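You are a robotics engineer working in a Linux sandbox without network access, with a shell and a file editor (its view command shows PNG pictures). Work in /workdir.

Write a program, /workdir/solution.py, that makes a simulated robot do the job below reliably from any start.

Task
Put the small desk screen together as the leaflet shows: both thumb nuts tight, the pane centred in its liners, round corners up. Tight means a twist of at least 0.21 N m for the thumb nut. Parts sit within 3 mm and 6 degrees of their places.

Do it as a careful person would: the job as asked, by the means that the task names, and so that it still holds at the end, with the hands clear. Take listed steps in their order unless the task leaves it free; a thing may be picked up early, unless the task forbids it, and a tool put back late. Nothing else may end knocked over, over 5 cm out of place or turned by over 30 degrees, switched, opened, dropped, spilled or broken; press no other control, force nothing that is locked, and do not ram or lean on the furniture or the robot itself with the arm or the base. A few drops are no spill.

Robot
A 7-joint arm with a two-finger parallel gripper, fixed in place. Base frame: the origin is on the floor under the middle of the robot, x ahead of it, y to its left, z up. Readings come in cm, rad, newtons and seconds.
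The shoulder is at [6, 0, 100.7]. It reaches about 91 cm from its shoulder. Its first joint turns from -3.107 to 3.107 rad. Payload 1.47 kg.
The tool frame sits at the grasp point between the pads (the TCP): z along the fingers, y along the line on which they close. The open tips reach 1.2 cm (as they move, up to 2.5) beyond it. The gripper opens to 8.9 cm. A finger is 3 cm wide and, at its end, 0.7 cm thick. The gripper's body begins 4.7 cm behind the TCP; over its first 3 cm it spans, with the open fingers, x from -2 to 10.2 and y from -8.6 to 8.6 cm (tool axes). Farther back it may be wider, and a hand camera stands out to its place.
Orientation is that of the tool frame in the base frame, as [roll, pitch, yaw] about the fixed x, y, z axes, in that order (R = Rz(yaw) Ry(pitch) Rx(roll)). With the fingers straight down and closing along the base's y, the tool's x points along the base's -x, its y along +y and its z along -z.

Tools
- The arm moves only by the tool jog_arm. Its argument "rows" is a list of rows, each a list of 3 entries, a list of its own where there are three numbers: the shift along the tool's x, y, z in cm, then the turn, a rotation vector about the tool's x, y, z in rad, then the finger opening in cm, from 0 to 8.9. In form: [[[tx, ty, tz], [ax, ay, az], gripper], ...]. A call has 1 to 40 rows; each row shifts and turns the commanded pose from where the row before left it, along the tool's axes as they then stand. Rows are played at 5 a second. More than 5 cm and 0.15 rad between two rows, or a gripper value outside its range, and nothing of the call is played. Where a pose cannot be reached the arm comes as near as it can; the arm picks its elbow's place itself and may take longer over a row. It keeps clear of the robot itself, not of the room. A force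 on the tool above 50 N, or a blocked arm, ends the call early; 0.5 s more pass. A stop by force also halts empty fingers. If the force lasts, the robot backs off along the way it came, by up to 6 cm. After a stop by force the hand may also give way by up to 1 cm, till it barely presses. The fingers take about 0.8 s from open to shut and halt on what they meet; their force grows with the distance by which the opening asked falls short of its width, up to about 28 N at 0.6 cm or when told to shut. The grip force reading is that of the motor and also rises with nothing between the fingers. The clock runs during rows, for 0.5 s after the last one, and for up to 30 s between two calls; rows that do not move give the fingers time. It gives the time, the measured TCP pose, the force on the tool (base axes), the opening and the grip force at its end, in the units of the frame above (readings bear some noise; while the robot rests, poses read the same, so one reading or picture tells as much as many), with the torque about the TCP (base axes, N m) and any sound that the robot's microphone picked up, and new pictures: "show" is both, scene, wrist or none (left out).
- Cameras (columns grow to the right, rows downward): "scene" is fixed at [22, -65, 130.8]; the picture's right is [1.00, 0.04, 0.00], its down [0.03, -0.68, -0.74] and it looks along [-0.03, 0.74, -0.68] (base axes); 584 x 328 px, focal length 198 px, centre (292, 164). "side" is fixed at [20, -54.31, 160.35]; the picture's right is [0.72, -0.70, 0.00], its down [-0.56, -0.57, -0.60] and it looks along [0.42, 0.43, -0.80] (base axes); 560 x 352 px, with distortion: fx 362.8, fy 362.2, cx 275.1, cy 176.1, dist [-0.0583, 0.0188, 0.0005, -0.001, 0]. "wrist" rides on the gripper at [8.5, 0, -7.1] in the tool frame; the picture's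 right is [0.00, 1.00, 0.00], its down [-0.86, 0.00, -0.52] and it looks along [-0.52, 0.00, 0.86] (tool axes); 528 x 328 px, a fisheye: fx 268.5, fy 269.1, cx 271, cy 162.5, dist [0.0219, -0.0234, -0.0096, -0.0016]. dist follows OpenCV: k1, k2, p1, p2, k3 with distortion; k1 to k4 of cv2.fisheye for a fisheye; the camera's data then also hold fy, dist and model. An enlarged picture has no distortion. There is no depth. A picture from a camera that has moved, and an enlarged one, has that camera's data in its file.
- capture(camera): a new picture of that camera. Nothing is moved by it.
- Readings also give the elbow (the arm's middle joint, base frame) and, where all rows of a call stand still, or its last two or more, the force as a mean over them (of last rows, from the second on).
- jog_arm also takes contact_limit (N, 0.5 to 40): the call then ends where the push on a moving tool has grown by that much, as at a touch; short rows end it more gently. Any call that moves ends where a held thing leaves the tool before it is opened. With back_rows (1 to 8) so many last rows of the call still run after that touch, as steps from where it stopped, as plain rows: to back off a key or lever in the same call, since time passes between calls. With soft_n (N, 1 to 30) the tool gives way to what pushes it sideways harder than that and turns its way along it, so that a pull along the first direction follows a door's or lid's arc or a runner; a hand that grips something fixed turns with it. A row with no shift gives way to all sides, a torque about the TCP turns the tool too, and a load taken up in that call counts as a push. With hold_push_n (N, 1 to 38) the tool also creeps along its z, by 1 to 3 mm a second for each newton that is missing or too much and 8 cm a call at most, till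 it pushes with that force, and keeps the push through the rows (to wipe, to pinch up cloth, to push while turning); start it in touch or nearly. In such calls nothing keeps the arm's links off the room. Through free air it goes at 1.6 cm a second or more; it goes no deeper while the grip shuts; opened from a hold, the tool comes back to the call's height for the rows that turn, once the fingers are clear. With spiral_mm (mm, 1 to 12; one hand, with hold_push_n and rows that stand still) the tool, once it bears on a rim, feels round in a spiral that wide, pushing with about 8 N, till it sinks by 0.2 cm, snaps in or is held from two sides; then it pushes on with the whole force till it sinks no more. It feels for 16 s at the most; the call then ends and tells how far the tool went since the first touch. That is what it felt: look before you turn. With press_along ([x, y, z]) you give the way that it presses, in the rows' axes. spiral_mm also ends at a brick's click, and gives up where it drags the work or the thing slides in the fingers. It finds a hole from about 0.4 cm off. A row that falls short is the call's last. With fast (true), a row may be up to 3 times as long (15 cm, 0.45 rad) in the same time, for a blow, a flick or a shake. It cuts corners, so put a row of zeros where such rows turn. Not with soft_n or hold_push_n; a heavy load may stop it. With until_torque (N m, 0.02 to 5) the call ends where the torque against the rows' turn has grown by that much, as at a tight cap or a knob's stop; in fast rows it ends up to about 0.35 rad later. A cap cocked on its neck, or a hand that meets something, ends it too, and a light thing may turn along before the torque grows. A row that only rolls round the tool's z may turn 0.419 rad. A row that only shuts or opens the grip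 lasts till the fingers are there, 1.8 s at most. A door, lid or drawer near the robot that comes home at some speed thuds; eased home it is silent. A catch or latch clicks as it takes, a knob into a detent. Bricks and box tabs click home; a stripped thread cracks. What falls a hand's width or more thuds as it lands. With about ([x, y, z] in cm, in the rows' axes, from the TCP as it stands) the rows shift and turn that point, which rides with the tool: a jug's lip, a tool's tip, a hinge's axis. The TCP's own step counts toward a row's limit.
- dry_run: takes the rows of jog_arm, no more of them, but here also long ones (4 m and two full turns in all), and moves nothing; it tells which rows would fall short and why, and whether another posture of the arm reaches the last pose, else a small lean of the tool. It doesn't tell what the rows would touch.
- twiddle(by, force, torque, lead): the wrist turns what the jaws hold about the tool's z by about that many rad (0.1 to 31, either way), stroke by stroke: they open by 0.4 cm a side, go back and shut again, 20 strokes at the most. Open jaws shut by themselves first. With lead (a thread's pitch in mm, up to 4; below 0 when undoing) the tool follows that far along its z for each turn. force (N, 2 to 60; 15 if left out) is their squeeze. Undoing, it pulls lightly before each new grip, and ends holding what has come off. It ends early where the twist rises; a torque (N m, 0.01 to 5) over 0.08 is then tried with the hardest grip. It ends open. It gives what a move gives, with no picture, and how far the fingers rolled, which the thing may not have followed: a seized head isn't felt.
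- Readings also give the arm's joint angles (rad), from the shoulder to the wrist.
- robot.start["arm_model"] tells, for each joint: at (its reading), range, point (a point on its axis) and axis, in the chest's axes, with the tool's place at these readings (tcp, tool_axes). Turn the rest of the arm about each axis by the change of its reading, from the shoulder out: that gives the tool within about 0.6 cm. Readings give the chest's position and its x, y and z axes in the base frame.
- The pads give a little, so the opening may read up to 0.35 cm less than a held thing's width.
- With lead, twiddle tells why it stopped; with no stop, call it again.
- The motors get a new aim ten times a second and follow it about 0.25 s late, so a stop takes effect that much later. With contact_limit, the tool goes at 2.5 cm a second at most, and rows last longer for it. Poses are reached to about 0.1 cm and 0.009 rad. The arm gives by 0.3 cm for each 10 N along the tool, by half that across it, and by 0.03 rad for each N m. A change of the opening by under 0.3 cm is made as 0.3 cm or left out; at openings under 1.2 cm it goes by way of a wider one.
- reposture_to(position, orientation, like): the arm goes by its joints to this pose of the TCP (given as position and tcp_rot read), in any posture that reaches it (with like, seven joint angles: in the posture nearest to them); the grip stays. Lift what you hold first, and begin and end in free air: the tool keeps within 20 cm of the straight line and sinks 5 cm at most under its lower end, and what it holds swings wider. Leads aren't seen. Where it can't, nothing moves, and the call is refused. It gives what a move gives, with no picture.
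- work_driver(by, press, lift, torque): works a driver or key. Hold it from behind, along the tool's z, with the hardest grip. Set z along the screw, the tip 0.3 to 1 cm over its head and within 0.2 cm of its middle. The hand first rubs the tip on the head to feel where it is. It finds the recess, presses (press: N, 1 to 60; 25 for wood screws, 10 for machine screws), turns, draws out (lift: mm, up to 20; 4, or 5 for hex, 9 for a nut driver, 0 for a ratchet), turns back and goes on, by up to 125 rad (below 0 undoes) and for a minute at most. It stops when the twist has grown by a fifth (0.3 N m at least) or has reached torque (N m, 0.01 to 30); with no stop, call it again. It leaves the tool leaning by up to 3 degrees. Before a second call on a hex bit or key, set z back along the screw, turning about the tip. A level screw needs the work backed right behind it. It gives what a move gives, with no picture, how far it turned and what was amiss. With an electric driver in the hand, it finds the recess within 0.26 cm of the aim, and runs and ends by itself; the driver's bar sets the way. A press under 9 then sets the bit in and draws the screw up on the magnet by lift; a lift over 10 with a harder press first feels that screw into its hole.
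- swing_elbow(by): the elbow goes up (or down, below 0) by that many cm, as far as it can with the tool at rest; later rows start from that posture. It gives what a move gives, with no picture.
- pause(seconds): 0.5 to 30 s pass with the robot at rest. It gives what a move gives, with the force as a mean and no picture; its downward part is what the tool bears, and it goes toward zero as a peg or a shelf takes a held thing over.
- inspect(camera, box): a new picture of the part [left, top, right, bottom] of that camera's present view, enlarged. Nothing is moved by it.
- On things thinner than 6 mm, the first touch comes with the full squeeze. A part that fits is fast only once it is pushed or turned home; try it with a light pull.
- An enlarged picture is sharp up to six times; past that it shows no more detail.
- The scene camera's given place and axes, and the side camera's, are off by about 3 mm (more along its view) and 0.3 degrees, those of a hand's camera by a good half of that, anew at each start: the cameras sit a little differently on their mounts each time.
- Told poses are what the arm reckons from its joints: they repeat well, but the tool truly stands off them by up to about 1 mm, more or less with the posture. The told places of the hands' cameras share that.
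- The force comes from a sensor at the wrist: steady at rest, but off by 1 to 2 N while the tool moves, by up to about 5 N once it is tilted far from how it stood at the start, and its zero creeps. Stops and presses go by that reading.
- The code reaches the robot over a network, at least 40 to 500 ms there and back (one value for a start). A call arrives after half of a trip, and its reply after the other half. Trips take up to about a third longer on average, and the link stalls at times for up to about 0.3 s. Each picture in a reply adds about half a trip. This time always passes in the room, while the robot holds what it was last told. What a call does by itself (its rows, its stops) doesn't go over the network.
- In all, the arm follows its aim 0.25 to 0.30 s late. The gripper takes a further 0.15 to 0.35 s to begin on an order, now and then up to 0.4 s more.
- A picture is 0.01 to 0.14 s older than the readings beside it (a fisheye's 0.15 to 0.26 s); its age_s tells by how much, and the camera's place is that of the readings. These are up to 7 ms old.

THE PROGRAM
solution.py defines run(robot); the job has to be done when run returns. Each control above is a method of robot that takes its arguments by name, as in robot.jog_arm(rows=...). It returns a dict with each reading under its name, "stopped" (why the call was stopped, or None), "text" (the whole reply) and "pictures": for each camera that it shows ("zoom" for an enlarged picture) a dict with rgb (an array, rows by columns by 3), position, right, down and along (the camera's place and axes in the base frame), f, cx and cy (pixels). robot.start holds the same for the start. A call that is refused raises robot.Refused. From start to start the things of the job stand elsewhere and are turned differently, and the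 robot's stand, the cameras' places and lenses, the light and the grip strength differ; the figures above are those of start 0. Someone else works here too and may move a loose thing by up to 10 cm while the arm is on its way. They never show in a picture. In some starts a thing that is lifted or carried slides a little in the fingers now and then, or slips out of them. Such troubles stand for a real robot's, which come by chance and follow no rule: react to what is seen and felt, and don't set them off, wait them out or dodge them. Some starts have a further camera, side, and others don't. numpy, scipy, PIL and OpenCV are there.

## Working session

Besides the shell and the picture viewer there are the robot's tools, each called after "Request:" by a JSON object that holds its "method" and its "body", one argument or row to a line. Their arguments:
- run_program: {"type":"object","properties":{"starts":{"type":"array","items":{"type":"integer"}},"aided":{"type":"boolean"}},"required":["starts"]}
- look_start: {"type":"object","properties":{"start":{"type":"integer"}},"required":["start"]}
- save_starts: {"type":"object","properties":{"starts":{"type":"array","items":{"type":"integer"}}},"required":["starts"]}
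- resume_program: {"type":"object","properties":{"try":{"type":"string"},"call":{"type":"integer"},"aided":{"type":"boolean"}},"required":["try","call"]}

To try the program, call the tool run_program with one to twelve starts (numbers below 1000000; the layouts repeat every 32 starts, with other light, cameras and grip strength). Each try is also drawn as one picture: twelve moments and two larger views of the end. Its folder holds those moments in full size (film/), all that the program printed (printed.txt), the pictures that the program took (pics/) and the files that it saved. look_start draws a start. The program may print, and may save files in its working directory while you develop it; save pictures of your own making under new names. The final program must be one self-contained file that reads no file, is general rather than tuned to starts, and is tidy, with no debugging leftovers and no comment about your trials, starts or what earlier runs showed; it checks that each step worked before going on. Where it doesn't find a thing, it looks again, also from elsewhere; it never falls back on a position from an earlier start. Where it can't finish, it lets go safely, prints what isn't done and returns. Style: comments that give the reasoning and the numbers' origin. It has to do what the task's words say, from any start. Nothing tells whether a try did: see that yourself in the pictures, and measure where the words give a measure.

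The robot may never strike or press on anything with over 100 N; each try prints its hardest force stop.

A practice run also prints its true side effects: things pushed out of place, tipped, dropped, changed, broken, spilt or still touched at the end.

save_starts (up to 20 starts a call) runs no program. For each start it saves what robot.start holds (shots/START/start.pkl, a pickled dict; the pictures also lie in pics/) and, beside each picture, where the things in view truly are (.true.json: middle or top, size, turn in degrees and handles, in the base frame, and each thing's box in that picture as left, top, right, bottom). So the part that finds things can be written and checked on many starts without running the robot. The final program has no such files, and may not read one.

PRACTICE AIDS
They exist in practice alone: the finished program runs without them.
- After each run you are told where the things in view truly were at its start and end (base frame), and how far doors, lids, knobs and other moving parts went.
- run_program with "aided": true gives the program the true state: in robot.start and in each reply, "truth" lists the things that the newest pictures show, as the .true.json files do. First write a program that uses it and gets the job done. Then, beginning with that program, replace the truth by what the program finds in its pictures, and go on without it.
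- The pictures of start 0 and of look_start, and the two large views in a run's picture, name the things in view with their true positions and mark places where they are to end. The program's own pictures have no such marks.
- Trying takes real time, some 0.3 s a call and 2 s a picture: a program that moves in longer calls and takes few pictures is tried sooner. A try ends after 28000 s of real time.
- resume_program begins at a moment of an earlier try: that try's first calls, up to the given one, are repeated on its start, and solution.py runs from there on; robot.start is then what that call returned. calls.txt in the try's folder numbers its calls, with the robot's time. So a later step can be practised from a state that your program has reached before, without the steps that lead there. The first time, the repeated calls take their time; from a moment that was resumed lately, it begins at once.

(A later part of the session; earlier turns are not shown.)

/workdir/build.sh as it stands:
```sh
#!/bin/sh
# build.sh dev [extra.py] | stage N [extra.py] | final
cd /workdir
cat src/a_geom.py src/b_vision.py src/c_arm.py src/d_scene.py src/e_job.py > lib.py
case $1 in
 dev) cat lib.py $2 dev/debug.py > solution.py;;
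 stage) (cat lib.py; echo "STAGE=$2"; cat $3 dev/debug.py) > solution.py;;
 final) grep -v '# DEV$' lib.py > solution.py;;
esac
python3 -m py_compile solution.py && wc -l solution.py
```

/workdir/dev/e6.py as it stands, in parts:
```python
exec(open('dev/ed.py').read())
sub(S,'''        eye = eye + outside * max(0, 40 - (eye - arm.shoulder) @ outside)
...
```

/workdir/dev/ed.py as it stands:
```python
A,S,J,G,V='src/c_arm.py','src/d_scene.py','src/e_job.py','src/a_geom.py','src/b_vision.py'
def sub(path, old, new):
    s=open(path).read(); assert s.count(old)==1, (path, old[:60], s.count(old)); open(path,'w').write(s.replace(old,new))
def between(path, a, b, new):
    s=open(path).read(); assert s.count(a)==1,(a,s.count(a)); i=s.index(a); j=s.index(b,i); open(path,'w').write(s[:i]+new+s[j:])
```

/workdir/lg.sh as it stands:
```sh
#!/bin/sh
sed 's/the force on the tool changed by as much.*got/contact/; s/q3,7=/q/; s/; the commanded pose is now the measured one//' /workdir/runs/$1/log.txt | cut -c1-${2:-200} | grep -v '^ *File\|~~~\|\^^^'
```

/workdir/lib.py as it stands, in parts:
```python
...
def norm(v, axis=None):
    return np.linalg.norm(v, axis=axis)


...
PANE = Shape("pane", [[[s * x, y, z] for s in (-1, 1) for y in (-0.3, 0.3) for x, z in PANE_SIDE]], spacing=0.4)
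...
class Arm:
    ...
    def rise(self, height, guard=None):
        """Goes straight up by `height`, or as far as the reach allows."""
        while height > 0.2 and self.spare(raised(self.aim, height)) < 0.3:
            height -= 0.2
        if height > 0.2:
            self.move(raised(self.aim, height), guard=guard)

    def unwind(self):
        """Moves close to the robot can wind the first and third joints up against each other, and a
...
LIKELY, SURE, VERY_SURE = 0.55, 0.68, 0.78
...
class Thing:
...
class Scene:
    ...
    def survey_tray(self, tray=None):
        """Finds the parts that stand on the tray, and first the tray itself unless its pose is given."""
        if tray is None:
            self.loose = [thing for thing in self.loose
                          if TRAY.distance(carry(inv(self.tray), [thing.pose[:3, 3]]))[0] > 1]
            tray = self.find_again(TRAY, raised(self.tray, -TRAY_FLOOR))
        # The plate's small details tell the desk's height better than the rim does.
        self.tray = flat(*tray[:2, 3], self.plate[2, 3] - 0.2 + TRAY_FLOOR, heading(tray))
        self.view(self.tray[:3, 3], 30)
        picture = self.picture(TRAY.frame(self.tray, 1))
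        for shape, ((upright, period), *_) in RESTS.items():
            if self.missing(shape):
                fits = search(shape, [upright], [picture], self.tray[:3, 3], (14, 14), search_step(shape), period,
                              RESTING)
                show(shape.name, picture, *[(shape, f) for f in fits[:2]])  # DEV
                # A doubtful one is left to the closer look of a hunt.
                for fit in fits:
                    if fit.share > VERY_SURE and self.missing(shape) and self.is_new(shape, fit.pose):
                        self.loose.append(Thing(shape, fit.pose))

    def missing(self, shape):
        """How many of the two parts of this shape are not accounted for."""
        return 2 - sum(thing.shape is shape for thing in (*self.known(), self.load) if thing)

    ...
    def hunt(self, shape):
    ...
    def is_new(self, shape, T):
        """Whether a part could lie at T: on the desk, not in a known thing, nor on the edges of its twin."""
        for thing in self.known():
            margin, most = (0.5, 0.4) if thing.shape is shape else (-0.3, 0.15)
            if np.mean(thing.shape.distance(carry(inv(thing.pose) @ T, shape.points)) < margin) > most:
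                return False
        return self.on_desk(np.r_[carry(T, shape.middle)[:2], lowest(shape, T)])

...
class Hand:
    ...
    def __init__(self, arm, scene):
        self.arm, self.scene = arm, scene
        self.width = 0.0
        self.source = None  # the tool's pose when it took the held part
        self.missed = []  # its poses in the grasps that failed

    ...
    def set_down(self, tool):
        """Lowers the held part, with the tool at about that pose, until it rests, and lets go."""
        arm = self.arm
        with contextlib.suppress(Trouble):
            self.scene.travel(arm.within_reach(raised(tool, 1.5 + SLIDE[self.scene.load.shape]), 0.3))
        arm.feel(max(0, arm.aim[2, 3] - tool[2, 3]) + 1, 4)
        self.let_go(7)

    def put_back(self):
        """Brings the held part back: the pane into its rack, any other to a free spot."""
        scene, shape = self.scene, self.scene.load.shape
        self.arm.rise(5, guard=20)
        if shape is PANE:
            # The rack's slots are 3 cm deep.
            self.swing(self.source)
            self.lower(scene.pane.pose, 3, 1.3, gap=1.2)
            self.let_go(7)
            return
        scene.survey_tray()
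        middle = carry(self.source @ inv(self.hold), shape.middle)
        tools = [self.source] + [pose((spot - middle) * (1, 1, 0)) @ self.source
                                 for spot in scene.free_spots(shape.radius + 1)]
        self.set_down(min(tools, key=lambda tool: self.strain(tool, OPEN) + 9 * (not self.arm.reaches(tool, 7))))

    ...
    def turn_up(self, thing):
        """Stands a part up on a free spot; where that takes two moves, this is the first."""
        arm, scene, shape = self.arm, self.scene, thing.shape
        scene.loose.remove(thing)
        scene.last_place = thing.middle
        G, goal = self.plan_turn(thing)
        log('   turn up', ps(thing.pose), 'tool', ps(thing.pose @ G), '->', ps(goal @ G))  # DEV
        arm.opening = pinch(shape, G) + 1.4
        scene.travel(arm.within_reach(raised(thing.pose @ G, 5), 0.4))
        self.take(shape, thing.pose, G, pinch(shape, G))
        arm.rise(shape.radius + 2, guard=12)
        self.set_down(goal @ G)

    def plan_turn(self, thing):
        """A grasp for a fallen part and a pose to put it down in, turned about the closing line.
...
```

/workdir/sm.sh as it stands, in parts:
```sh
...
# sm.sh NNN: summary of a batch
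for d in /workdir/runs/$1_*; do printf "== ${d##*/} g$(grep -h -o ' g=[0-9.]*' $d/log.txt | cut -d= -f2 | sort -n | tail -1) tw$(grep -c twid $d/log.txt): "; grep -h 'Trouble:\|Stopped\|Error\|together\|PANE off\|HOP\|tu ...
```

Request:
{"method": "run_program", "body": {
  "starts": [0,2,4,5,7,12,6,9,11,1,13,17],
  "aided": true
}}

```text
start 0: the program ran to its end; ended at 344 s after 142 calls; force stops 0; side effects: none; picture: runs/027_start0/film.png
truly, at the start (base frame, cm): screen foot plate middle [67.2, -21.6, 76.5], turned -65.0 degrees; screen clamp middle [71.8, 20.1, 78.6], turned -84.0 degrees; clamp liner middle [61.8, 22.3, 77.6], turned -78.0 degrees; screen clamp middle [71.9, 11.1, 78.6], turned -95.0 degrees; clamp liner middle [61.8, 17.3, 77.6], turned -110.0 degrees; frosted pane middle [62.0, -48.5, 84.7], turned 4.0 degrees; thumb nut middle [61.9, 11.8, 76.2], turned -90.0 degrees; thumb nut middle [61.9, 6.6, 76.2], turned -90.0 degrees; parts tray middle [68.3, 14.3, 75.5], turned -90.0 degrees
truly, at the end (base frame, cm): screen foot plate middle [67.2, -21.6, 76.5], turned -65.0 degrees; screen clamp middle [71.8, 20.1, 78.6], turned -84.0 degrees; clamp liner middle [63.3, -6.5, 78.0], turned -60.0 degrees; screen clamp middle [71.9, 11.1, 78.6], turned -95.0 degrees; clamp liner middle [54.9, -3.7, 77.2], turned -135.0 degrees; frosted pane middle [62.0, -48.5, 84.7], turned 4.0 degrees; thumb nut middle [61.9, 11.8, 76.2], turned -90.0 degrees; thumb nut middle [61.9, 6.6, 76.2], turned -90.0 degrees; parts tray middle [68.3, 14.3, 75.5], turned -90.0 degrees; leaflet middle [91.7, -13.9, 88.3], turned -91.0 degrees; pane stand middle [62.0, -48.5, 77.2], turned -86.0 degrees

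start 2: the program ran to its end; ended at 565 s after 176 calls; force stops 0; side effects: none; picture: runs/027_start2/film.png
truly, at the start (base frame, cm): screen foot plate middle [58.7, -11.1, 76.5], turned -81.0 degrees; screen clamp middle [66.1, 31.5, 78.6], turned -83.0 degrees; clamp liner middle [56.0, 33.6, 77.6], turned -77.0 degrees; screen clamp middle [66.2, 22.5, 78.6], turned -94.0 degrees; clamp liner middle [56.1, 28.6, 77.6], turned -109.0 degrees; frosted pane middle [61.2, -40.3, 84.7], turned -1.0 degrees; thumb nut middle [56.2, 23.1, 76.2], turned -89.0 degrees; thumb nut middle [56.3, 17.9, 76.2], turned -89.0 degrees; parts tray middle [62.7, 25.7, 75.5], turned -89.0 degrees
truly, at the end (base frame, cm): screen foot plate middle [58.7, -11.1, 76.5], turned -81.0 degrees; screen clamp middle [66.1, 31.5, 78.6], turned -83.0 degrees; clamp liner middle [47.7, 11.5, 77.2], turned -180.0 degrees; screen clamp middle [66.2, 22.5, 78.6], turned -94.0 degrees; clamp liner middle [57.8, 21.2, 77.0], turned -72.0 degrees; frosted pane middle [61.2, -40.3, 84.7], turned -1.0 degrees; thumb nut middle [56.2, 23.1, 76.2], turned -89.0 degrees; thumb nut middle [56.3, 17.9, 76.2], turned -89.0 degrees; parts tray middle [62.7, 25.7, 75.5], turned -89.0 degrees
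truly, parts that move: spray trigger turns from 0 (shut) to 19 (open) degrees: -0 at the start, -0 to -0 on the way, -0 at the end; spray nozzle turns from 0 (shut) to 90 (open) degrees: 0 at the start, 0 to 0 on the way, 0 at the end

start 4: the program ran to its end; ended at 366 s after 158 calls; force stops 0; side effects: none; picture: runs/027_start4/film.png
truly, at the start (base frame, cm): screen foot plate middle [63.1, -9.7, 76.5], turned -117.0 degrees; screen clamp middle [70.1, 31.7, 78.6], turned -81.0 degrees; clamp liner middle [60.0, 33.4, 77.6], turned -75.0 degrees; screen clamp middle [70.6, 22.7, 78.6], turned -92.0 degrees; clamp liner middle [60.3, 28.4, 77.6], turned -107.0 degrees; frosted pane middle [69.1, -43.9, 84.7], turned 8.0 degrees; thumb nut middle [60.5, 22.9, 76.2], turned -87.0 degrees; thumb nut middle [60.8, 17.7, 76.2], turned -87.0 degrees
truly, at the end (base frame, cm): screen foot plate middle [63.1, -9.7, 76.5], turned -117.0 degrees; screen clamp middle [70.1, 31.7, 78.6], turned -81.0 degrees; clamp liner middle [65.0, 19.4, 77.6], turned 63.0 degrees; screen clamp middle [70.6, 22.7, 78.6], turned -92.0 degrees; clamp liner middle [60.3, 28.4, 77.6], turned -107.0 degrees; frosted pane middle [69.1, -43.9, 84.7], turned 8.0 degrees; thumb nut middle [60.5, 23.0, 76.2], turned -86.0 degrees; thumb nut middle [60.7, 17.9, 76.2], turned -86.0 degrees; parts tray middle [66.9, 25.8, 75.5], turned -87.0 degrees
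truly, parts that move: spray trigger turns from 0 (shut) to 19 (open) degrees: -0 at the start, -0 to -0 on the way, -0 at the end; spray nozzle turns from 0 (shut) to 90 (open) degrees: 0 at the start, 0 to 0 on the way, 0 at the end

start 5: the program ran to its end; ended at 406 s after 148 calls; force stops 0; side effects: none; picture: runs/027_start5/film.png
truly, at the start (base frame, cm): screen foot plate middle [64.7, -10.4, 76.5], turned -89.0 degrees; screen clamp middle [61.2, 31.8, 78.6], turned -72.0 degrees; clamp liner middle [50.9, 31.8, 77.6], turned -66.0 degrees; screen clamp middle [63.1, 23.0, 78.6], turned -83.0 degrees; clamp liner middle [52.0, 26.9, 77.6], turned -98.0 degrees; frosted pane middle [60.5, -39.7, 84.7], turned 16.0 degrees; thumb nut middle [53.2, 21.6, 76.2], turned -78.0 degrees; thumb nut middle [54.3, 16.5, 76.2], turned -78.0 degrees; parts tray middle [59.0, 25.4, 75.5], turned -78.0 degrees
truly, at the end (base frame, cm): screen foot plate middle [64.7, -10.4, 76.5], turned -89.0 degrees; screen clamp middle [61.2, 31.8, 78.6], turned -72.0 degrees; clamp liner middle [58.7, 18.4, 77.6], turned -67.0 degrees; screen clamp middle [63.1, 23.0, 78.6], turned -83.0 degrees; clamp liner middle [48.8, 3.4, 77.2], turned 179.0 degrees; frosted pane middle [60.5, -39.7, 84.7], turned 16.0 degrees; thumb nut middle [53.2, 21.6, 76.2], turned -78.0 degrees; thumb nut middle [54.3, 16.5, 76.2], turned -78.0 degrees; parts tray middle [59.0, 25.4, 75.5], turned -78.0 degrees; leaflet middle [86.0, -7.6, 88.3], turned -90.0 degrees
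truly, parts that move: spray trigger turns from 0 (shut) to 19 (open) degrees: -0 at the start, -0 to -0 on the way, -0 at the end; spray nozzle turns from 0 (shut) to 90 (open) degrees: 0 at the start, 0 to 0 on the way, 0 at the end

start 7: the program ran to its end; ended at 776 s after 252 calls; force stops 0; side effects: none; picture: runs/027_start7/film.png
truly, at the start (base frame, cm): screen foot plate middle [59.2, -8.9, 76.5], turned 90.0 degrees; screen clamp middle [63.7, 31.6, 78.6], turned -85.0 degrees; clamp liner middle [53.7, 34.0, 77.6], turned -79.0 degrees; screen clamp middle [63.5, 22.6, 78.6], turned -96.0 degrees; clamp liner middle [53.6, 29.1, 77.6], turned -111.0 degrees; frosted pane middle [57.6, -36.6, 84.7], turned 5.0 degrees; thumb nut middle [53.5, 23.6, 76.2], turned -91.0 degrees; thumb nut middle [53.4, 18.4, 76.2], turned -91.0 degrees; parts tray middle [60.0, 25.9, 75.5], turned -91.0 degrees
truly, at the end (base frame, cm): screen foot plate middle [59.2, -8.9, 76.5], turned 90.0 degrees; screen clamp middle [63.7, 31.6, 78.6], turned -85.0 degrees; clamp liner middle [55.3, 21.2, 76.2], turned 100.0 degrees; screen clamp middle [63.5, 22.6, 78.6], turned -96.0 degrees; clamp liner middle [53.6, 29.1, 77.6], turned -111.0 degrees; frosted pane middle [57.6, -36.6, 84.7], turned 5.0 degrees; thumb nut middle [53.5, 23.5, 76.2], turned -87.0 degrees; thumb nut middle [53.3, 18.3, 76.2], turned -90.0 degrees; parts tray middle [60.0, 25.9, 75.5], turned -91.0 degrees; leaflet middle [87.8, 0.2, 88.3], turned -80.0 degrees
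truly, parts that move: spray trigger turns from 0 (shut) to 19 (open) degrees: -0 at the start, -0 to -0 on the way, -0 at the end; spray nozzle turns from 0 (shut) to 90 (open) degrees: 0 at the start, 0 to 0 on the way, 0 at the end

start 12: the program ran to its end; ended at 334 s after 140 calls; force stops 0; side effects: none; picture: runs/027_start12/film.png
truly, at the start (base frame, cm): screen foot plate middle [69.4, -14.9, 76.5], turned -98.0 degrees; screen clamp middle [71.5, 26.3, 78.6], turned -83.0 degrees; clamp liner middle [61.5, 28.4, 77.6], turned -77.0 degrees; screen clamp middle [71.6, 17.2, 78.6], turned -94.0 degrees; clamp liner middle [61.5, 23.4, 77.6], turned -109.0 degrees; frosted pane middle [58.6, -45.8, 84.7], turned -2.0 degrees; thumb nut middle [61.6, 17.9, 76.2], turned -89.0 degrees; thumb nut middle [61.7, 12.7, 76.2], turned -89.0 degrees; parts tray middle [68.1, 20.5, 75.5], turned -89.0 degrees
truly, at the end (base frame, cm): screen foot plate middle [69.4, -14.9, 76.5], turned -98.0 degrees; screen clamp middle [71.5, 26.3, 78.6], turned -83.0 degrees; clamp liner middle [55.7, 2.8, 77.2], turned 180.0 degrees; screen clamp middle [73.5, 19.7, 78.6], turned -97.0 degrees; clamp liner middle [55.7, -5.2, 77.2], turned -89.0 degrees; frosted pane middle [58.6, -45.8, 84.7], turned -2.0 degrees; thumb nut middle [61.6, 17.9, 76.2], turned -89.0 degrees; thumb nut middle [61.7, 12.7, 76.2], turned -89.0 degrees; parts tray middle [68.1, 20.5, 75.5], turned -89.0 degrees; leaflet middle [92.7, -13.6, 88.3], turned -86.0 degrees; pane stand middle [58.6, -45.8, 77.2], turned -92.0 degrees

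start 6: the program ran to its end; ended at 339 s after 138 calls; force stops 0; side effects: none; picture: runs/027_start6/film.png
truly, at the start (base frame, cm): screen foot plate middle [58.5, -17.7, 76.5], turned -86.0 degrees; screen clamp middle [58.9, 20.4, 78.6], turned -82.0 degrees; clamp liner middle [48.8, 22.2, 77.6], turned -76.0 degrees; screen clamp middle [59.2, 11.4, 78.6], turned -93.0 degrees; clamp liner middle [49.0, 17.2, 77.6], turned -108.0 degrees; frosted pane middle [49.9, -45.9, 84.7], turned -1.0 degrees; thumb nut middle [49.2, 11.7, 76.2], turned -88.0 degrees; thumb nut middle [49.4, 6.5, 76.2], turned -88.0 degrees; pane stand middle [49.9, -45.9, 77.2], turned -91.0 degrees; leaflet middle [81.5, -17.5, 88.3], turned -85.0 degrees
truly, at the end (base frame, cm): screen foot plate middle [58.5, -17.7, 76.5], turned -86.0 degrees; screen clamp middle [58.9, 20.4, 78.6], turned -82.0 degrees; clamp liner middle [48.8, 22.2, 77.6], turned -76.0 degrees; screen clamp middle [59.2, 11.4, 78.6], turned -93.0 degrees; clamp liner middle [49.0, 17.2, 77.6], turned -108.0 degrees; frosted pane middle [49.9, -45.9, 84.7], turned -1.0 degrees; thumb nut middle [44.2, -1.5, 75.8], turned 108.0 degrees; thumb nut middle [53.5, 1.2, 76.0], turned -31.0 degrees; parts tray middle [55.6, 14.5, 75.5], turned -88.0 degrees; leaflet middle [81.5, -17.5, 88.3], turned -85.0 degrees
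truly, parts that move: spray trigger turns from 0 (shut) to 19 (open) degrees: -0 at the start, -0 to -0 on the way, -0 at the end; spray nozzle turns from 0 (shut) to 90 (open) degrees: 0 at the start, 0 to 0 on the way, 0 at the end

start 9: the program ran to its end; ended at 292 s after 125 calls; force stops 0; side effects: screen nut0 is still touched; screen plate is still touched; picture: runs/027_start9/film.png
truly, at the start (base frame, cm): screen foot plate middle [69.4, -16.2, 76.5], turned -105.0 degrees; screen clamp middle [69.1, 25.2, 78.6], turned -84.0 degrees; clamp liner middle [59.0, 27.5, 77.6], turned -78.0 degrees; screen clamp middle [69.1, 16.2, 78.6], turned -95.0 degrees; clamp liner middle [59.1, 22.5, 77.6], turned -110.0 degrees; frosted pane middle [61.6, -47.1, 84.7], turned -16.0 degrees; thumb nut middle [59.1, 17.0, 76.2], turned -90.0 degrees; thumb nut middle [59.1, 11.8, 76.2], turned -90.0 degrees; parts tray middle [65.6, 19.5, 75.5], turned -90.0 degrees
truly, at the end (base frame, cm): screen foot plate middle [69.4, -16.2, 76.5], turned -105.0 degrees; screen clamp middle [69.1, 25.2, 78.6], turned -84.0 degrees; clamp liner middle [59.0, 27.5, 77.6], turned -78.0 degrees; screen clamp middle [69.1, 16.2, 78.6], turned -95.0 degrees; clamp liner middle [59.1, 22.5, 77.6], turned -110.0 degrees; frosted pane middle [61.6, -47.1, 84.7], turned -16.0 degrees; thumb nut middle [53.5, 2.4, 76.8], turned -81.0 degrees; thumb nut middle [59.1, 11.8, 76.2], turned -90.0 degrees; parts tray middle [65.6, 19.5, 75.5], turned -90.0 degrees; leaflet middle [92.2, -14.6, 88.3], turned -91.0 degrees
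truly, parts that move: spray trigger turns from 0 (shut) to 19 (open) degrees: -0 at the start, -0 to -0 on the way, -0 at the end; spray nozzle turns from 0 (shut) to 90 (open) degrees: 0 at the start, 0 to 0 on the way, 0 at the end

start 11: the program ran to its end; ended at 422 s after 198 calls; force stops 0; side effects: none; picture: runs/027_start11/film.png
truly, at the start (base frame, cm): screen foot plate middle [62.2, -12.5, 76.5], turned -74.0 degrees; screen clamp middle [64.5, 25.7, 78.6], turned -84.0 degrees; clamp liner middle [54.5, 28.0, 77.6], turned -78.0 degrees; screen clamp middle [64.5, 16.7, 78.6], turned -95.0 degrees; clamp liner middle [54.5, 23.0, 77.6], turned -110.0 degrees; frosted pane middle [56.4, -41.9, 84.7], turned 17.0 degrees; thumb nut middle [54.5, 17.5, 76.2], turned -90.0 degrees; thumb nut middle [54.5, 12.3, 76.2], turned -90.0 degrees; pane stand middle [56.4, -41.9, 77.2], turned -73.0 degrees
truly, at the end (base frame, cm): screen foot plate middle [62.2, -12.5, 76.5], turned -74.0 degrees; screen clamp middle [64.5, 25.7, 78.6], turned -84.0 degrees; clamp liner middle [54.5, 28.0, 77.6], turned -78.0 degrees; screen clamp middle [64.9, 16.7, 78.6], turned -95.0 degrees; clamp liner middle [54.5, 23.0, 77.6], turned -110.0 degrees; frosted pane middle [56.4, -41.9, 84.7], turned 17.0 degrees; thumb nut middle [48.1, -8.5, 75.8], turned 66.0 degrees; thumb nut middle [59.6, 20.7, 76.2], turned -72.0 degrees; parts tray middle [61.0, 20.0, 75.5], turned -90.0 degrees; pane stand middle [56.4, -41.9, 77.2], turned -73.0 degrees; leaflet middle [86.3, -4.8, 88.3], turned -86.0 degrees
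truly, parts that move: spray trigger turns from 0 (shut) to 19 (open) degrees: -0 at the start, -0 to -0 on the way, -0 at the end; spray nozzle turns from 0 (shut) to 90 (open) degrees: 0 at the start, 0 to 0 on the way, 0 at the end

start 1: the program ran to its end; ended at 296 s after 107 calls; force stops 0; side effects: none; picture: runs/027_start1/film.png
truly, at the start (base frame, cm): screen foot plate middle [69.5, -16.5, 76.5], turned 77.0 degrees; screen clamp middle [67.8, 26.0, 78.6], turned -83.0 degrees; clamp liner middle [57.8, 28.1, 77.6], turned -77.0 degrees; screen clamp middle [67.9, 17.0, 78.6], turned -94.0 degrees; clamp liner middle [57.8, 23.1, 77.6], turned -109.0 degrees; frosted pane middle [62.5, -47.2, 84.7], turned 0.0 degrees; thumb nut middle [57.9, 17.6, 76.2], turned -89.0 degrees; thumb nut middle [58.0, 12.4, 76.2], turned -89.0 degrees; pane stand middle [62.5, -47.2, 77.2], turned -90.0 degrees
truly, at the end (base frame, cm): screen foot plate middle [69.5, -16.5, 76.5], turned 77.0 degrees; screen clamp middle [67.8, 26.0, 78.6], turned -83.0 degrees; clamp liner middle [57.8, 28.1, 77.6], turned -77.0 degrees; screen clamp middle [66.3, 7.1, 79.1], turned 145.0 degrees; clamp liner middle [57.8, 23.1, 77.6], turned -109.0 degrees; frosted pane middle [62.5, -47.2, 84.7], turned 0.0 degrees; thumb nut middle [57.9, 17.6, 76.2], turned -89.0 degrees; thumb nut middle [58.0, 12.4, 76.2], turned -89.0 degrees; parts tray middle [64.4, 20.2, 75.5], turned -89.0 degrees; leaflet middle [92.7, -8.3, 88.3], turned -94.0 degrees
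truly, parts that move: spray trigger turns from 0 (shut) to 19 (open) degrees: -0 at the start, -0 to -0 on the way, -0 at the end; spray nozzle turns from 0 (shut) to 90 (open) degrees: 0 at the start, 0 to 0 on the way, 0 at the end

start 13: the program ran to its end; ended at 301 s after 113 calls; force stops 0; side effects: none; picture: runs/027_start13/film.png
truly, at the start (base frame, cm): screen foot plate middle [59.5, -7.1, 76.5], turned 123.0 degrees; screen clamp middle [63.4, 31.6, 78.6], turned -86.0 degrees; clamp liner middle [53.5, 34.2, 77.6], turned -80.0 degrees; screen clamp middle [63.1, 22.5, 78.6], turned -97.0 degrees; clamp liner middle [53.3, 29.2, 77.6], turned -112.0 degrees; frosted pane middle [59.2, -38.8, 84.7], turned 13.0 degrees; thumb nut middle [53.2, 23.7, 76.2], turned -92.0 degrees; thumb nut middle [53.0, 18.5, 76.2], turned -92.0 degrees; parts tray middle [59.7, 25.9, 75.5], turned -92.0 degrees
truly, at the end (base frame, cm): screen foot plate middle [59.5, -7.1, 76.5], turned 123.0 degrees; screen clamp middle [63.6, 32.0, 78.6], turned -90.0 degrees; clamp liner middle [53.5, 34.2, 77.6], turned -80.0 degrees; screen clamp middle [57.9, 26.6, 79.4], turned 120.0 degrees; clamp liner middle [53.3, 29.2, 77.6], turned -112.0 degrees; frosted pane middle [59.2, -38.8, 84.7], turned 13.0 degrees; thumb nut middle [53.2, 23.7, 76.3], turned -91.0 degrees; thumb nut middle [53.0, 18.5, 76.2], turned -92.0 degrees; parts tray middle [59.7, 25.9, 75.5], turned -92.0 degrees; paper ball middle [73.0, 71.0, 76.6], turned -90.0 degrees; leaflet middle [86.6, -4.6, 88.3], turned -93.0 degrees
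truly, parts that move: spray trigger turns from 0 (shut) to 19 (open) degrees: -0 at the start, -0 to -0 on the way, -0 at the end; spray nozzle turns from 0 (shut) to 90 (open) degrees: 0 at the start, 0 to 0 on the way, 0 at the end

start 17: the program ran to its end; ended at 305 s after 120 calls; force stops 0; side effects: none; picture: runs/027_start17/film.png
truly, at the start (base frame, cm): screen foot plate middle [66.2, -2.8, 76.5], turned -88.0 degrees; screen clamp middle [69.3, 39.7, 78.6], turned -79.0 degrees; clamp liner middle [59.1, 41.1, 77.6], turned -73.0 degrees; screen clamp middle [70.1, 30.8, 78.6], turned -90.0 degrees; clamp liner middle [59.6, 36.1, 77.6], turned -105.0 degrees; frosted pane middle [64.4, -33.3, 84.7], turned 16.0 degrees; thumb nut middle [60.0, 30.7, 76.2], turned -85.0 degrees; thumb nut middle [60.5, 25.5, 76.2], turned -85.0 degrees
truly, at the end (base frame, cm): screen foot plate middle [66.2, -2.8, 76.5], turned -88.0 degrees; screen clamp middle [61.9, 18.5, 78.2], turned 109.0 degrees; clamp liner middle [59.1, 41.1, 77.6], turned -73.0 degrees; screen clamp middle [69.8, 30.5, 78.6], turned 41.0 degrees; clamp liner middle [59.6, 36.1, 77.6], turned -105.0 degrees; frosted pane middle [64.4, -33.3, 84.7], turned 16.0 degrees; thumb nut middle [60.1, 30.7, 76.2], turned -85.0 degrees; thumb nut middle [60.5, 25.5, 76.2], turned -85.0 degrees; parts tray middle [66.3, 33.7, 75.5], turned -85.0 degrees; leaflet middle [92.6, 1.7, 88.3], turned -83.0 degrees
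truly, parts that move: spray trigger turns from 0 (shut) to 19 (open) degrees: -0 at the start, -0 to -0 on the way, -0 at the end; spray nozzle turns from 0 (shut) to 90 (open) degrees: 0 at the start, 0 to 0 on the way, 0 at the end
```

```bash
cd /workdir; for d in runs/027_*; do printf "== ${d##*/}: "; grep -h 'Trouble:\|Stopped\|Error\|FETCHED\|turn up' $d/log.txt | grep -v 'raise \|forced drop' | sed 's/: stopped in row.*//; s/turn up.*/turn up/' | cut -c1-110 | awk '{printf "[%s] ", $0}' | tr -s ' '; echo; done
```

```text
== 027_start0: [FETCHED 1 t 60.2] [ turn up] [FETCHED 2 t 167.6] [FETCHED 3 t 219.9] [ turn up] [FETCHED 4 t 334.8] [RuntimeError: done] 
== 027_start1: [FETCHED 1 t 51.0] [FETCHED 2 t 130.5] [Trouble: the part slipped out of the fingers.] [FETCHED 3 t 202.0] [FETCHED 4 t 282.8] [RuntimeError: done] 
== 027_start11: [FETCHED 1 t 47.9] [FETCHED 2 t 86.3] [FETCHED 3 t 131.3] [Trouble: the thumb nut is not where it was seen.] [Trouble: the thumb nut is not where it was seen.] [Trouble: the thumb nut is not where it was seen.] [Trouble: the thumb nut is not where it was seen.] [Trouble: the thumb nut is not where it was seen.] [Trouble: the thumb nut is not where it was seen.] [ turn up] [ turn up] [FETCHED 4 t 412.6] [RuntimeError: done] 
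== 027_start12: [FETCHED 1 t 45.3] [ turn up] [FETCHED 2 t 161.9] [FETCHED 3 t 214.5] [ turn up] [FETCHED 4 t 323.1] [RuntimeError: done] 
== 027_start13: [FETCHED 1 t 70.0] [FETCHED 2 t 139.1] [FETCHED 3 t 214.5] [FETCHED 4 t 285.6] [RuntimeError: done] 
== 027_start17: [Trouble: the clamp is not where it was seen.] [FETCHED 1 t 83.0] [FETCHED 2 t 152.2] [FETCHED 3 t 229.3] [FETCHED 4 t 291.3] [RuntimeError: done] 
== 027_start2: [FETCHED 1 t 48.2] [ turn up] [FETCHED 2 t 162.4] [Trouble: the fallen liner cannot be turned up.] [Trouble: the fallen liner cannot be turned up.] [Trouble: the fallen liner cannot be turned up.] [Trouble: the fallen liner cannot be turned up.] [Trouble: the fallen liner cannot be turned up.] [Trouble: the fallen liner cannot be turned up.] [Trouble: the fallen liner cannot be turned up.] [Trouble: the fallen liner cannot be turned up.] [Stopped: the fallen liner cannot be turned up. Not done: liner 1.] 
== 027_start4: [FETCHED 1 t 51.0] [ turn up] [FETCHED 2 t 161.9] [ turn up] [Trouble: the fingers met something on the way to the liner.] [ turn up] [FETCHED 3 t 319.3] [FETCHED 4 t 355.9] [RuntimeError: done] 
== 027_start5: [FETCHED 1 t 66.3] [FETCHED 2 t 131.1] [ turn up] [Trouble: the liner is not between the fingers.] [ turn up] [FETCHED 3 t 351.0] [FETCHED 4 t 393.8] [RuntimeError: done] 
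== 027_start6: [FETCHED 1 t 68.4] [FETCHED 2 t 123.6] [FETCHED 3 t 178.5] [ turn up] [ turn up] [FETCHED 4 t 327.2] [RuntimeError: done] 
== 027_start7: [FETCHED 1 t 45.3] [ turn up] [FETCHED 2 t 195.3] [ turn up] [Trouble: the fingers met something on the way to the liner.] [ turn up] [Trouble: the fingers met something on the way to the liner.] [ turn up] [Trouble: the fingers met something on the way to the liner.] [ turn up] [Trouble: the fingers met something on the way to the liner.] [ turn up] [Trouble: the fingers met something on the way to the liner.] [ turn up] [Trouble: the fingers met something on the way to the liner.] [ turn up] [Trouble: the fingers met something on the way to the liner.] [ turn up] [Trouble: the fingers met something on the way to the liner.] [Stopped: the fingers met something on the way to the liner. Not done: liner 1.] 
== 027_start9: [FETCHED 1 t 49.4] [ turn up] [FETCHED 2 t 192.2] [ turn up] [Trouble: the arm fell short of a pose.] [Trouble: the arm fell short of a pose.] [Trouble: the arm fell short of a pose.] [Trouble: the arm fell short of a pose.] [Trouble: the arm fell short of a pose.] [Trouble: the arm fell short of a pose.] [Trouble: the arm fell short of a pose.] [Trouble: the arm fell short of a pose.] [Stopped: the arm fell short of a pose. Not done: thumb nut 1.] 
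```

```bash
cd /workdir && ./lg.sh 027_start9 420 | grep -A14 'turn up' | tail -18; ./lg.sh 027_start11 170 | grep -v '^  #\|^t: \|FIT.*\(clamp\|liner\|tray\|foot\)' | sed -n 18,50p; tail -12 runs/027_start9/calls.txt | cut -c1-250
```

```text
FIT 22 hunt thumb nut [56.39, 13.47, 75.39] yaw 1.4 lean 0.5 share 0.05 n 186
FIT 22 hunt thumb nut [61.36, 9.77, 75.33] yaw 1.5 lean 0.2 share 0.04 n 187
--
   turn up [60.43, 19.16, 77.31] yaw -67.1 lean 90.0 tool [58.1, 17.89, 79.08] yaw 47.0 lean 161.0 -> [54.43, 0.1, 77.64] yaw -90.0 lean 108.8
  #100 jog_ n=8 {'contact_limit': 8} t=247.0 p=[58.13, 17.87, 84.03] F=[-0.1, -0.1, 0.3] T=[0.03, -0.02, 0.0] w=4.26 g=0.0 q0.7,-0.4,2.6 
  #102 jog_ n=12 {'contact_limit': 6} t=251.3 p=[58.09, 17.96, 79.03] F=[0.1, 0.2, 0.0] T=[-0.01, 0.0, 0.0] w=4.26 g=0.1 q0.6,-0.3,2.4 
  #104 jog_ n=9 {'contact_limit': 12} t=255.6 p=[58.15, 17.85, 82.64] F=[0.1, 0.0, -0.4] T=[0.0, 0.01, 0.0] w=2.7 g=28.1 q0.7,-0.4,2.5 
   carry at 4
  #107 jog_ n=40 {'contact_limit': 8} t=269.7 p=[54.37, 0.05, 82.24] F=[-0.3, 0.0, -0.4] T=[-0.06, -0.06, -0.01] w=2.7 g=28.0 q-0.6,1.0,1.1 ['out of reach, approached as far as the arm can: row 3 (row 3: joint 5, 6 at its end (1 is at the shoulder); short by 0.1 cm and 0.07 rad)']
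  #108 jog_ n=38 {'contact_limit': 4} t=273.4 p=[54.1, 0.07, 80.17] F=[-0.5, 0.2, 0.1] T=[-0.13, -0.07, -0.03] w=2.7 g=28.0 q-0.6,0.9,1.1 ['out of reach, approached as far as the arm can: row 15 (row 15: joint 5, 6 at its end (1 is at the shoulder); short by 0.3 cm and 0.0 rad)']
Trouble: the arm fell short of a pose.
t: 273.4 | position: [54.1, 0.07, 80.17] | tcp_rot: [3.13, -1.243, 1.724] | wrist_force: [-0.5, 0.2, 0.1] | wrist_torque: [-0.13, -0.07, -0.03] | width: 2.7 | grip_force: 28.0 | joint angles: [-0.597, 1.663, 0.932, 0.559, -3.028, -1.665, 1.1] | elbow: [32.3, -12.69, 94.91] | out of reach, approached as far as the arm can: row 15 (row 15: joint 5, 6 at its end (1 is at the shoulder); short by 0.3 cm and 0.0 rad) | joi
  #110 jog_ n=40 {'contact_limit': 20} t=275.3 p=[53.98, 0.05, 80.34] F=[-0.2, 0.8, 0.0] T=[-0.14, -0.06, 0.03] w=2.7 g=27.7 q-0.6,0.9,1.1 ['out of reach, approached as far as the arm can: row 1 (row 1: joint 5, 6 at its end (1 is at the shoulder); short by 0.1 cm and 0.07 rad)']
Trouble: the arm fell short of a pose.
t: 275.3 | position: [53.98, 0.05, 80.34] | tcp_rot: [3.126, -1.242, 1.737] | wrist_force: [-0.2, 0.8, 0.0] | wrist_torque: [-0.14, -0.06, 0.03] | width: 2.7 | grip_force: 27.7 | joint angles: [-0.593, 1.662, 0.93, 0.559, -3.028, -1.672, 1.098] | elbow: [32.3, -12.69, 94.91] | out of reach, approached as far as the arm can: row 1 (row 1: joint 5, 6 at its end (1 is at the shoulder); short by 0.1 cm and 0.07 rad) | jo
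  #112 jog_ n=40 {'contact_limit': 20} t=277.3 p=[53.98, 0.04, 80.31] F=[-0.3, 0.5, -0.2] T=[-0.11, -0.05, 0.01] w=2.7 g=27.5 q-0.6,0.9,1.1 ['out of reach, approached as far as the arm can: row 1 (row 1: joint 5, 6 at its end (1 is at the shoulder); short by 0.1 cm and 0.07 rad)']
Trouble: the arm fell short of a pose.
t: 277.3 | position: [53.98, 0.04, 80.31] | tcp_rot: [3.126, -1.242, 1.735] | wrist_force: [-0.3, 0.5, -0.2] | wrist_torque: [-0.11, -0.05, 0.01] | width: 2.7 | grip_force: 27.5 | joint angles: [-0.597, 1.66, 0.93, 0.562, -3.028, -1.669, 1.098] | elbow: [32.3, -12.8, 95.02] | out of reach, approached as far as the arm can: row 1 (row 1: joint 5, 6 at its end (1 is at the shoulder); short by 0.1 cm and 0.07 rad) | joi
Trouble: forced drop.
FIT 20 thumb nut thumb nut [59.6, 20.65, 75.73] yaw -0.0 lean 0.0 share 1.00 n 160
FIT 20 thumb nut thumb nut [54.43, 17.43, 75.25] yaw 0.0 lean 0.0 share 0.93 n 177
FIT 22 thumb nut thumb nut [54.51, 17.4, 75.37] yaw 0.0 lean 0.1 share 0.98 n 186
FETCHED 3 t 131.3
   carry at 2
DROPPED at [60.34, 14.96, 82.77] yaw 59.3 lean 63.0
Trouble: forced drop.
FIT 26 thumb nut thumb nut [59.58, 20.65, 75.69] yaw -0.0 lean 0.0 share 1.00 n 166
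FIT 26 thumb nut thumb nut [62.25, 18.1, 75.93] yaw -0.1 lean 0.0 share 0.79 n 171
FIT 28 thumb nut thumb nut [62.84, 17.8, 76.59] yaw -5.0 lean 1.0 share 0.48 n 186
Trouble: the thumb nut is not where it was seen.
FIT 32 thumb nut thumb nut [59.61, 20.67, 75.7] yaw -0.0 lean 0.0 share 1.00 n 160
FIT 32 thumb nut thumb nut [62.28, 18.11, 75.95] yaw -0.1 lean 0.0 share 0.80 n 171
FIT 34 thumb nut thumb nut [62.83, 17.79, 76.59] yaw -7.5 lean 0.5 share 0.48 n 185
Trouble: the thumb nut is not where it was seen.
FIT 38 thumb nut thumb nut [59.57, 20.65, 75.67] yaw -0.0 lean 0.0 share 1.00 n 165
FIT 38 thumb nut thumb nut [62.23, 18.09, 75.94] yaw -0.1 lean 0.0 share 0.79 n 172
FIT 40 thumb nut thumb nut [62.52, 17.95, 76.05] yaw 5.7 lean 12.4 share 0.42 n 180
Trouble: the thumb nut is not where it was seen.
FIT 44 thumb nut thumb nut [59.59, 20.67, 75.65] yaw -0.0 lean 0.0 share 1.00 n 165
FIT 44 thumb nut thumb nut [62.26, 18.1, 75.92] yaw -0.1 lean 0.0 share 0.80 n 171
FIT 46 thumb nut thumb nut [62.84, 17.79, 76.58] yaw -1.6 lean 0.7 share 0.44 n 186
Trouble: the thumb nut is not where it was seen.
FIT 50 thumb nut thumb nut [59.59, 20.62, 75.66] yaw -0.0 lean 0.0 share 1.00 n 165
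FIT 50 thumb nut thumb nut [62.26, 18.06, 75.91] yaw -0.1 lean 0.0 share 0.79 n 171
FIT 52 thumb nut thumb nut [62.84, 17.8, 76.57] yaw -10.6 lean 1.0 share 0.45 n 186
Trouble: the thumb nut is not where it was seen.
FIT 56 thumb nut thumb nut [59.59, 20.66, 75.66] yaw -0.0 lean 0.0 share 1.00 n 165
FIT 56 thumb nut thumb nut [62.26, 18.1, 75.89] yaw -0.1 lean 0.0 share 0.79 n 171
FIT 58 thumb nut thumb nut [62.85, 17.81, 76.58] yaw -8.5 lean 1.6 share 0.45 n 185
Trouble: the thumb nut is not where it was seen.
FIT 62 thumb nut thumb nut [59.6, 20.63, 75.71] yaw -0.0 lean 0.0 share 1.00 n 163
114 279.2 s jog_arm
115 280.3 s jog_arm
116 281.2 s jog_arm
117 282.3 s jog_arm
118 283.2 s jog_arm
119 284.3 s jog_arm
120 285.1 s jog_arm
121 286.2 s jog_arm
122 287.1 s jog_arm
123 288.2 s jog_arm
124 289.1 s jog_arm
125 292.4 s jog_arm
```

```bash
cd /workdir && cat > dev/e7.py <<'E'
exec(open('dev/ed.py').read())
sub(S,'''                # A doubtful one is left to the closer look of a hunt.
                for fit in fits:
                    if fit.share > VERY_SURE and self.missing(shape) and self.is_new(shape, fit.pose):
                        self.loose.append(Thing(shape, fit.pose))
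''','''                for thing in (Thing(shape, fit.pose) for fit in fits if fit.share > VERY_SURE):
                    # One that was just missed or dropped may not stand upright: a hunt looks closer.
                    doubtful = norm((thing.middle - self.last_place)[:2]) < 2.5
                    if self.missing(shape) and self.is_new(shape, thing.pose) and not doubtful:
                        self.loose.append(thing)
''')
sub(J,'''        self.arm.rise(5, guard=20)
        if shape is PANE:
''','''        if shape is not PANE:
            self.arm.unwind()
        self.arm.rise(5, guard=20)
        if shape is PANE:
''')
sub(J,'''        arm.rise(shape.radius + 2, guard=12)
        self.set_down(goal @ G)
''','''        arm.rise(shape.radius + 2, guard=12)
        self.tried.append(goal @ G)
        self.set_down(goal @ G)
''')
s=open(J).read().replace('self.missed','self.tried').replace("# its poses in the grasps that failed","# its poses that are not to be chosen again"); open(J,'w').write(s)
E
python3 dev/e7.py; ./build.sh dev
```

```text
1861 solution.py
```

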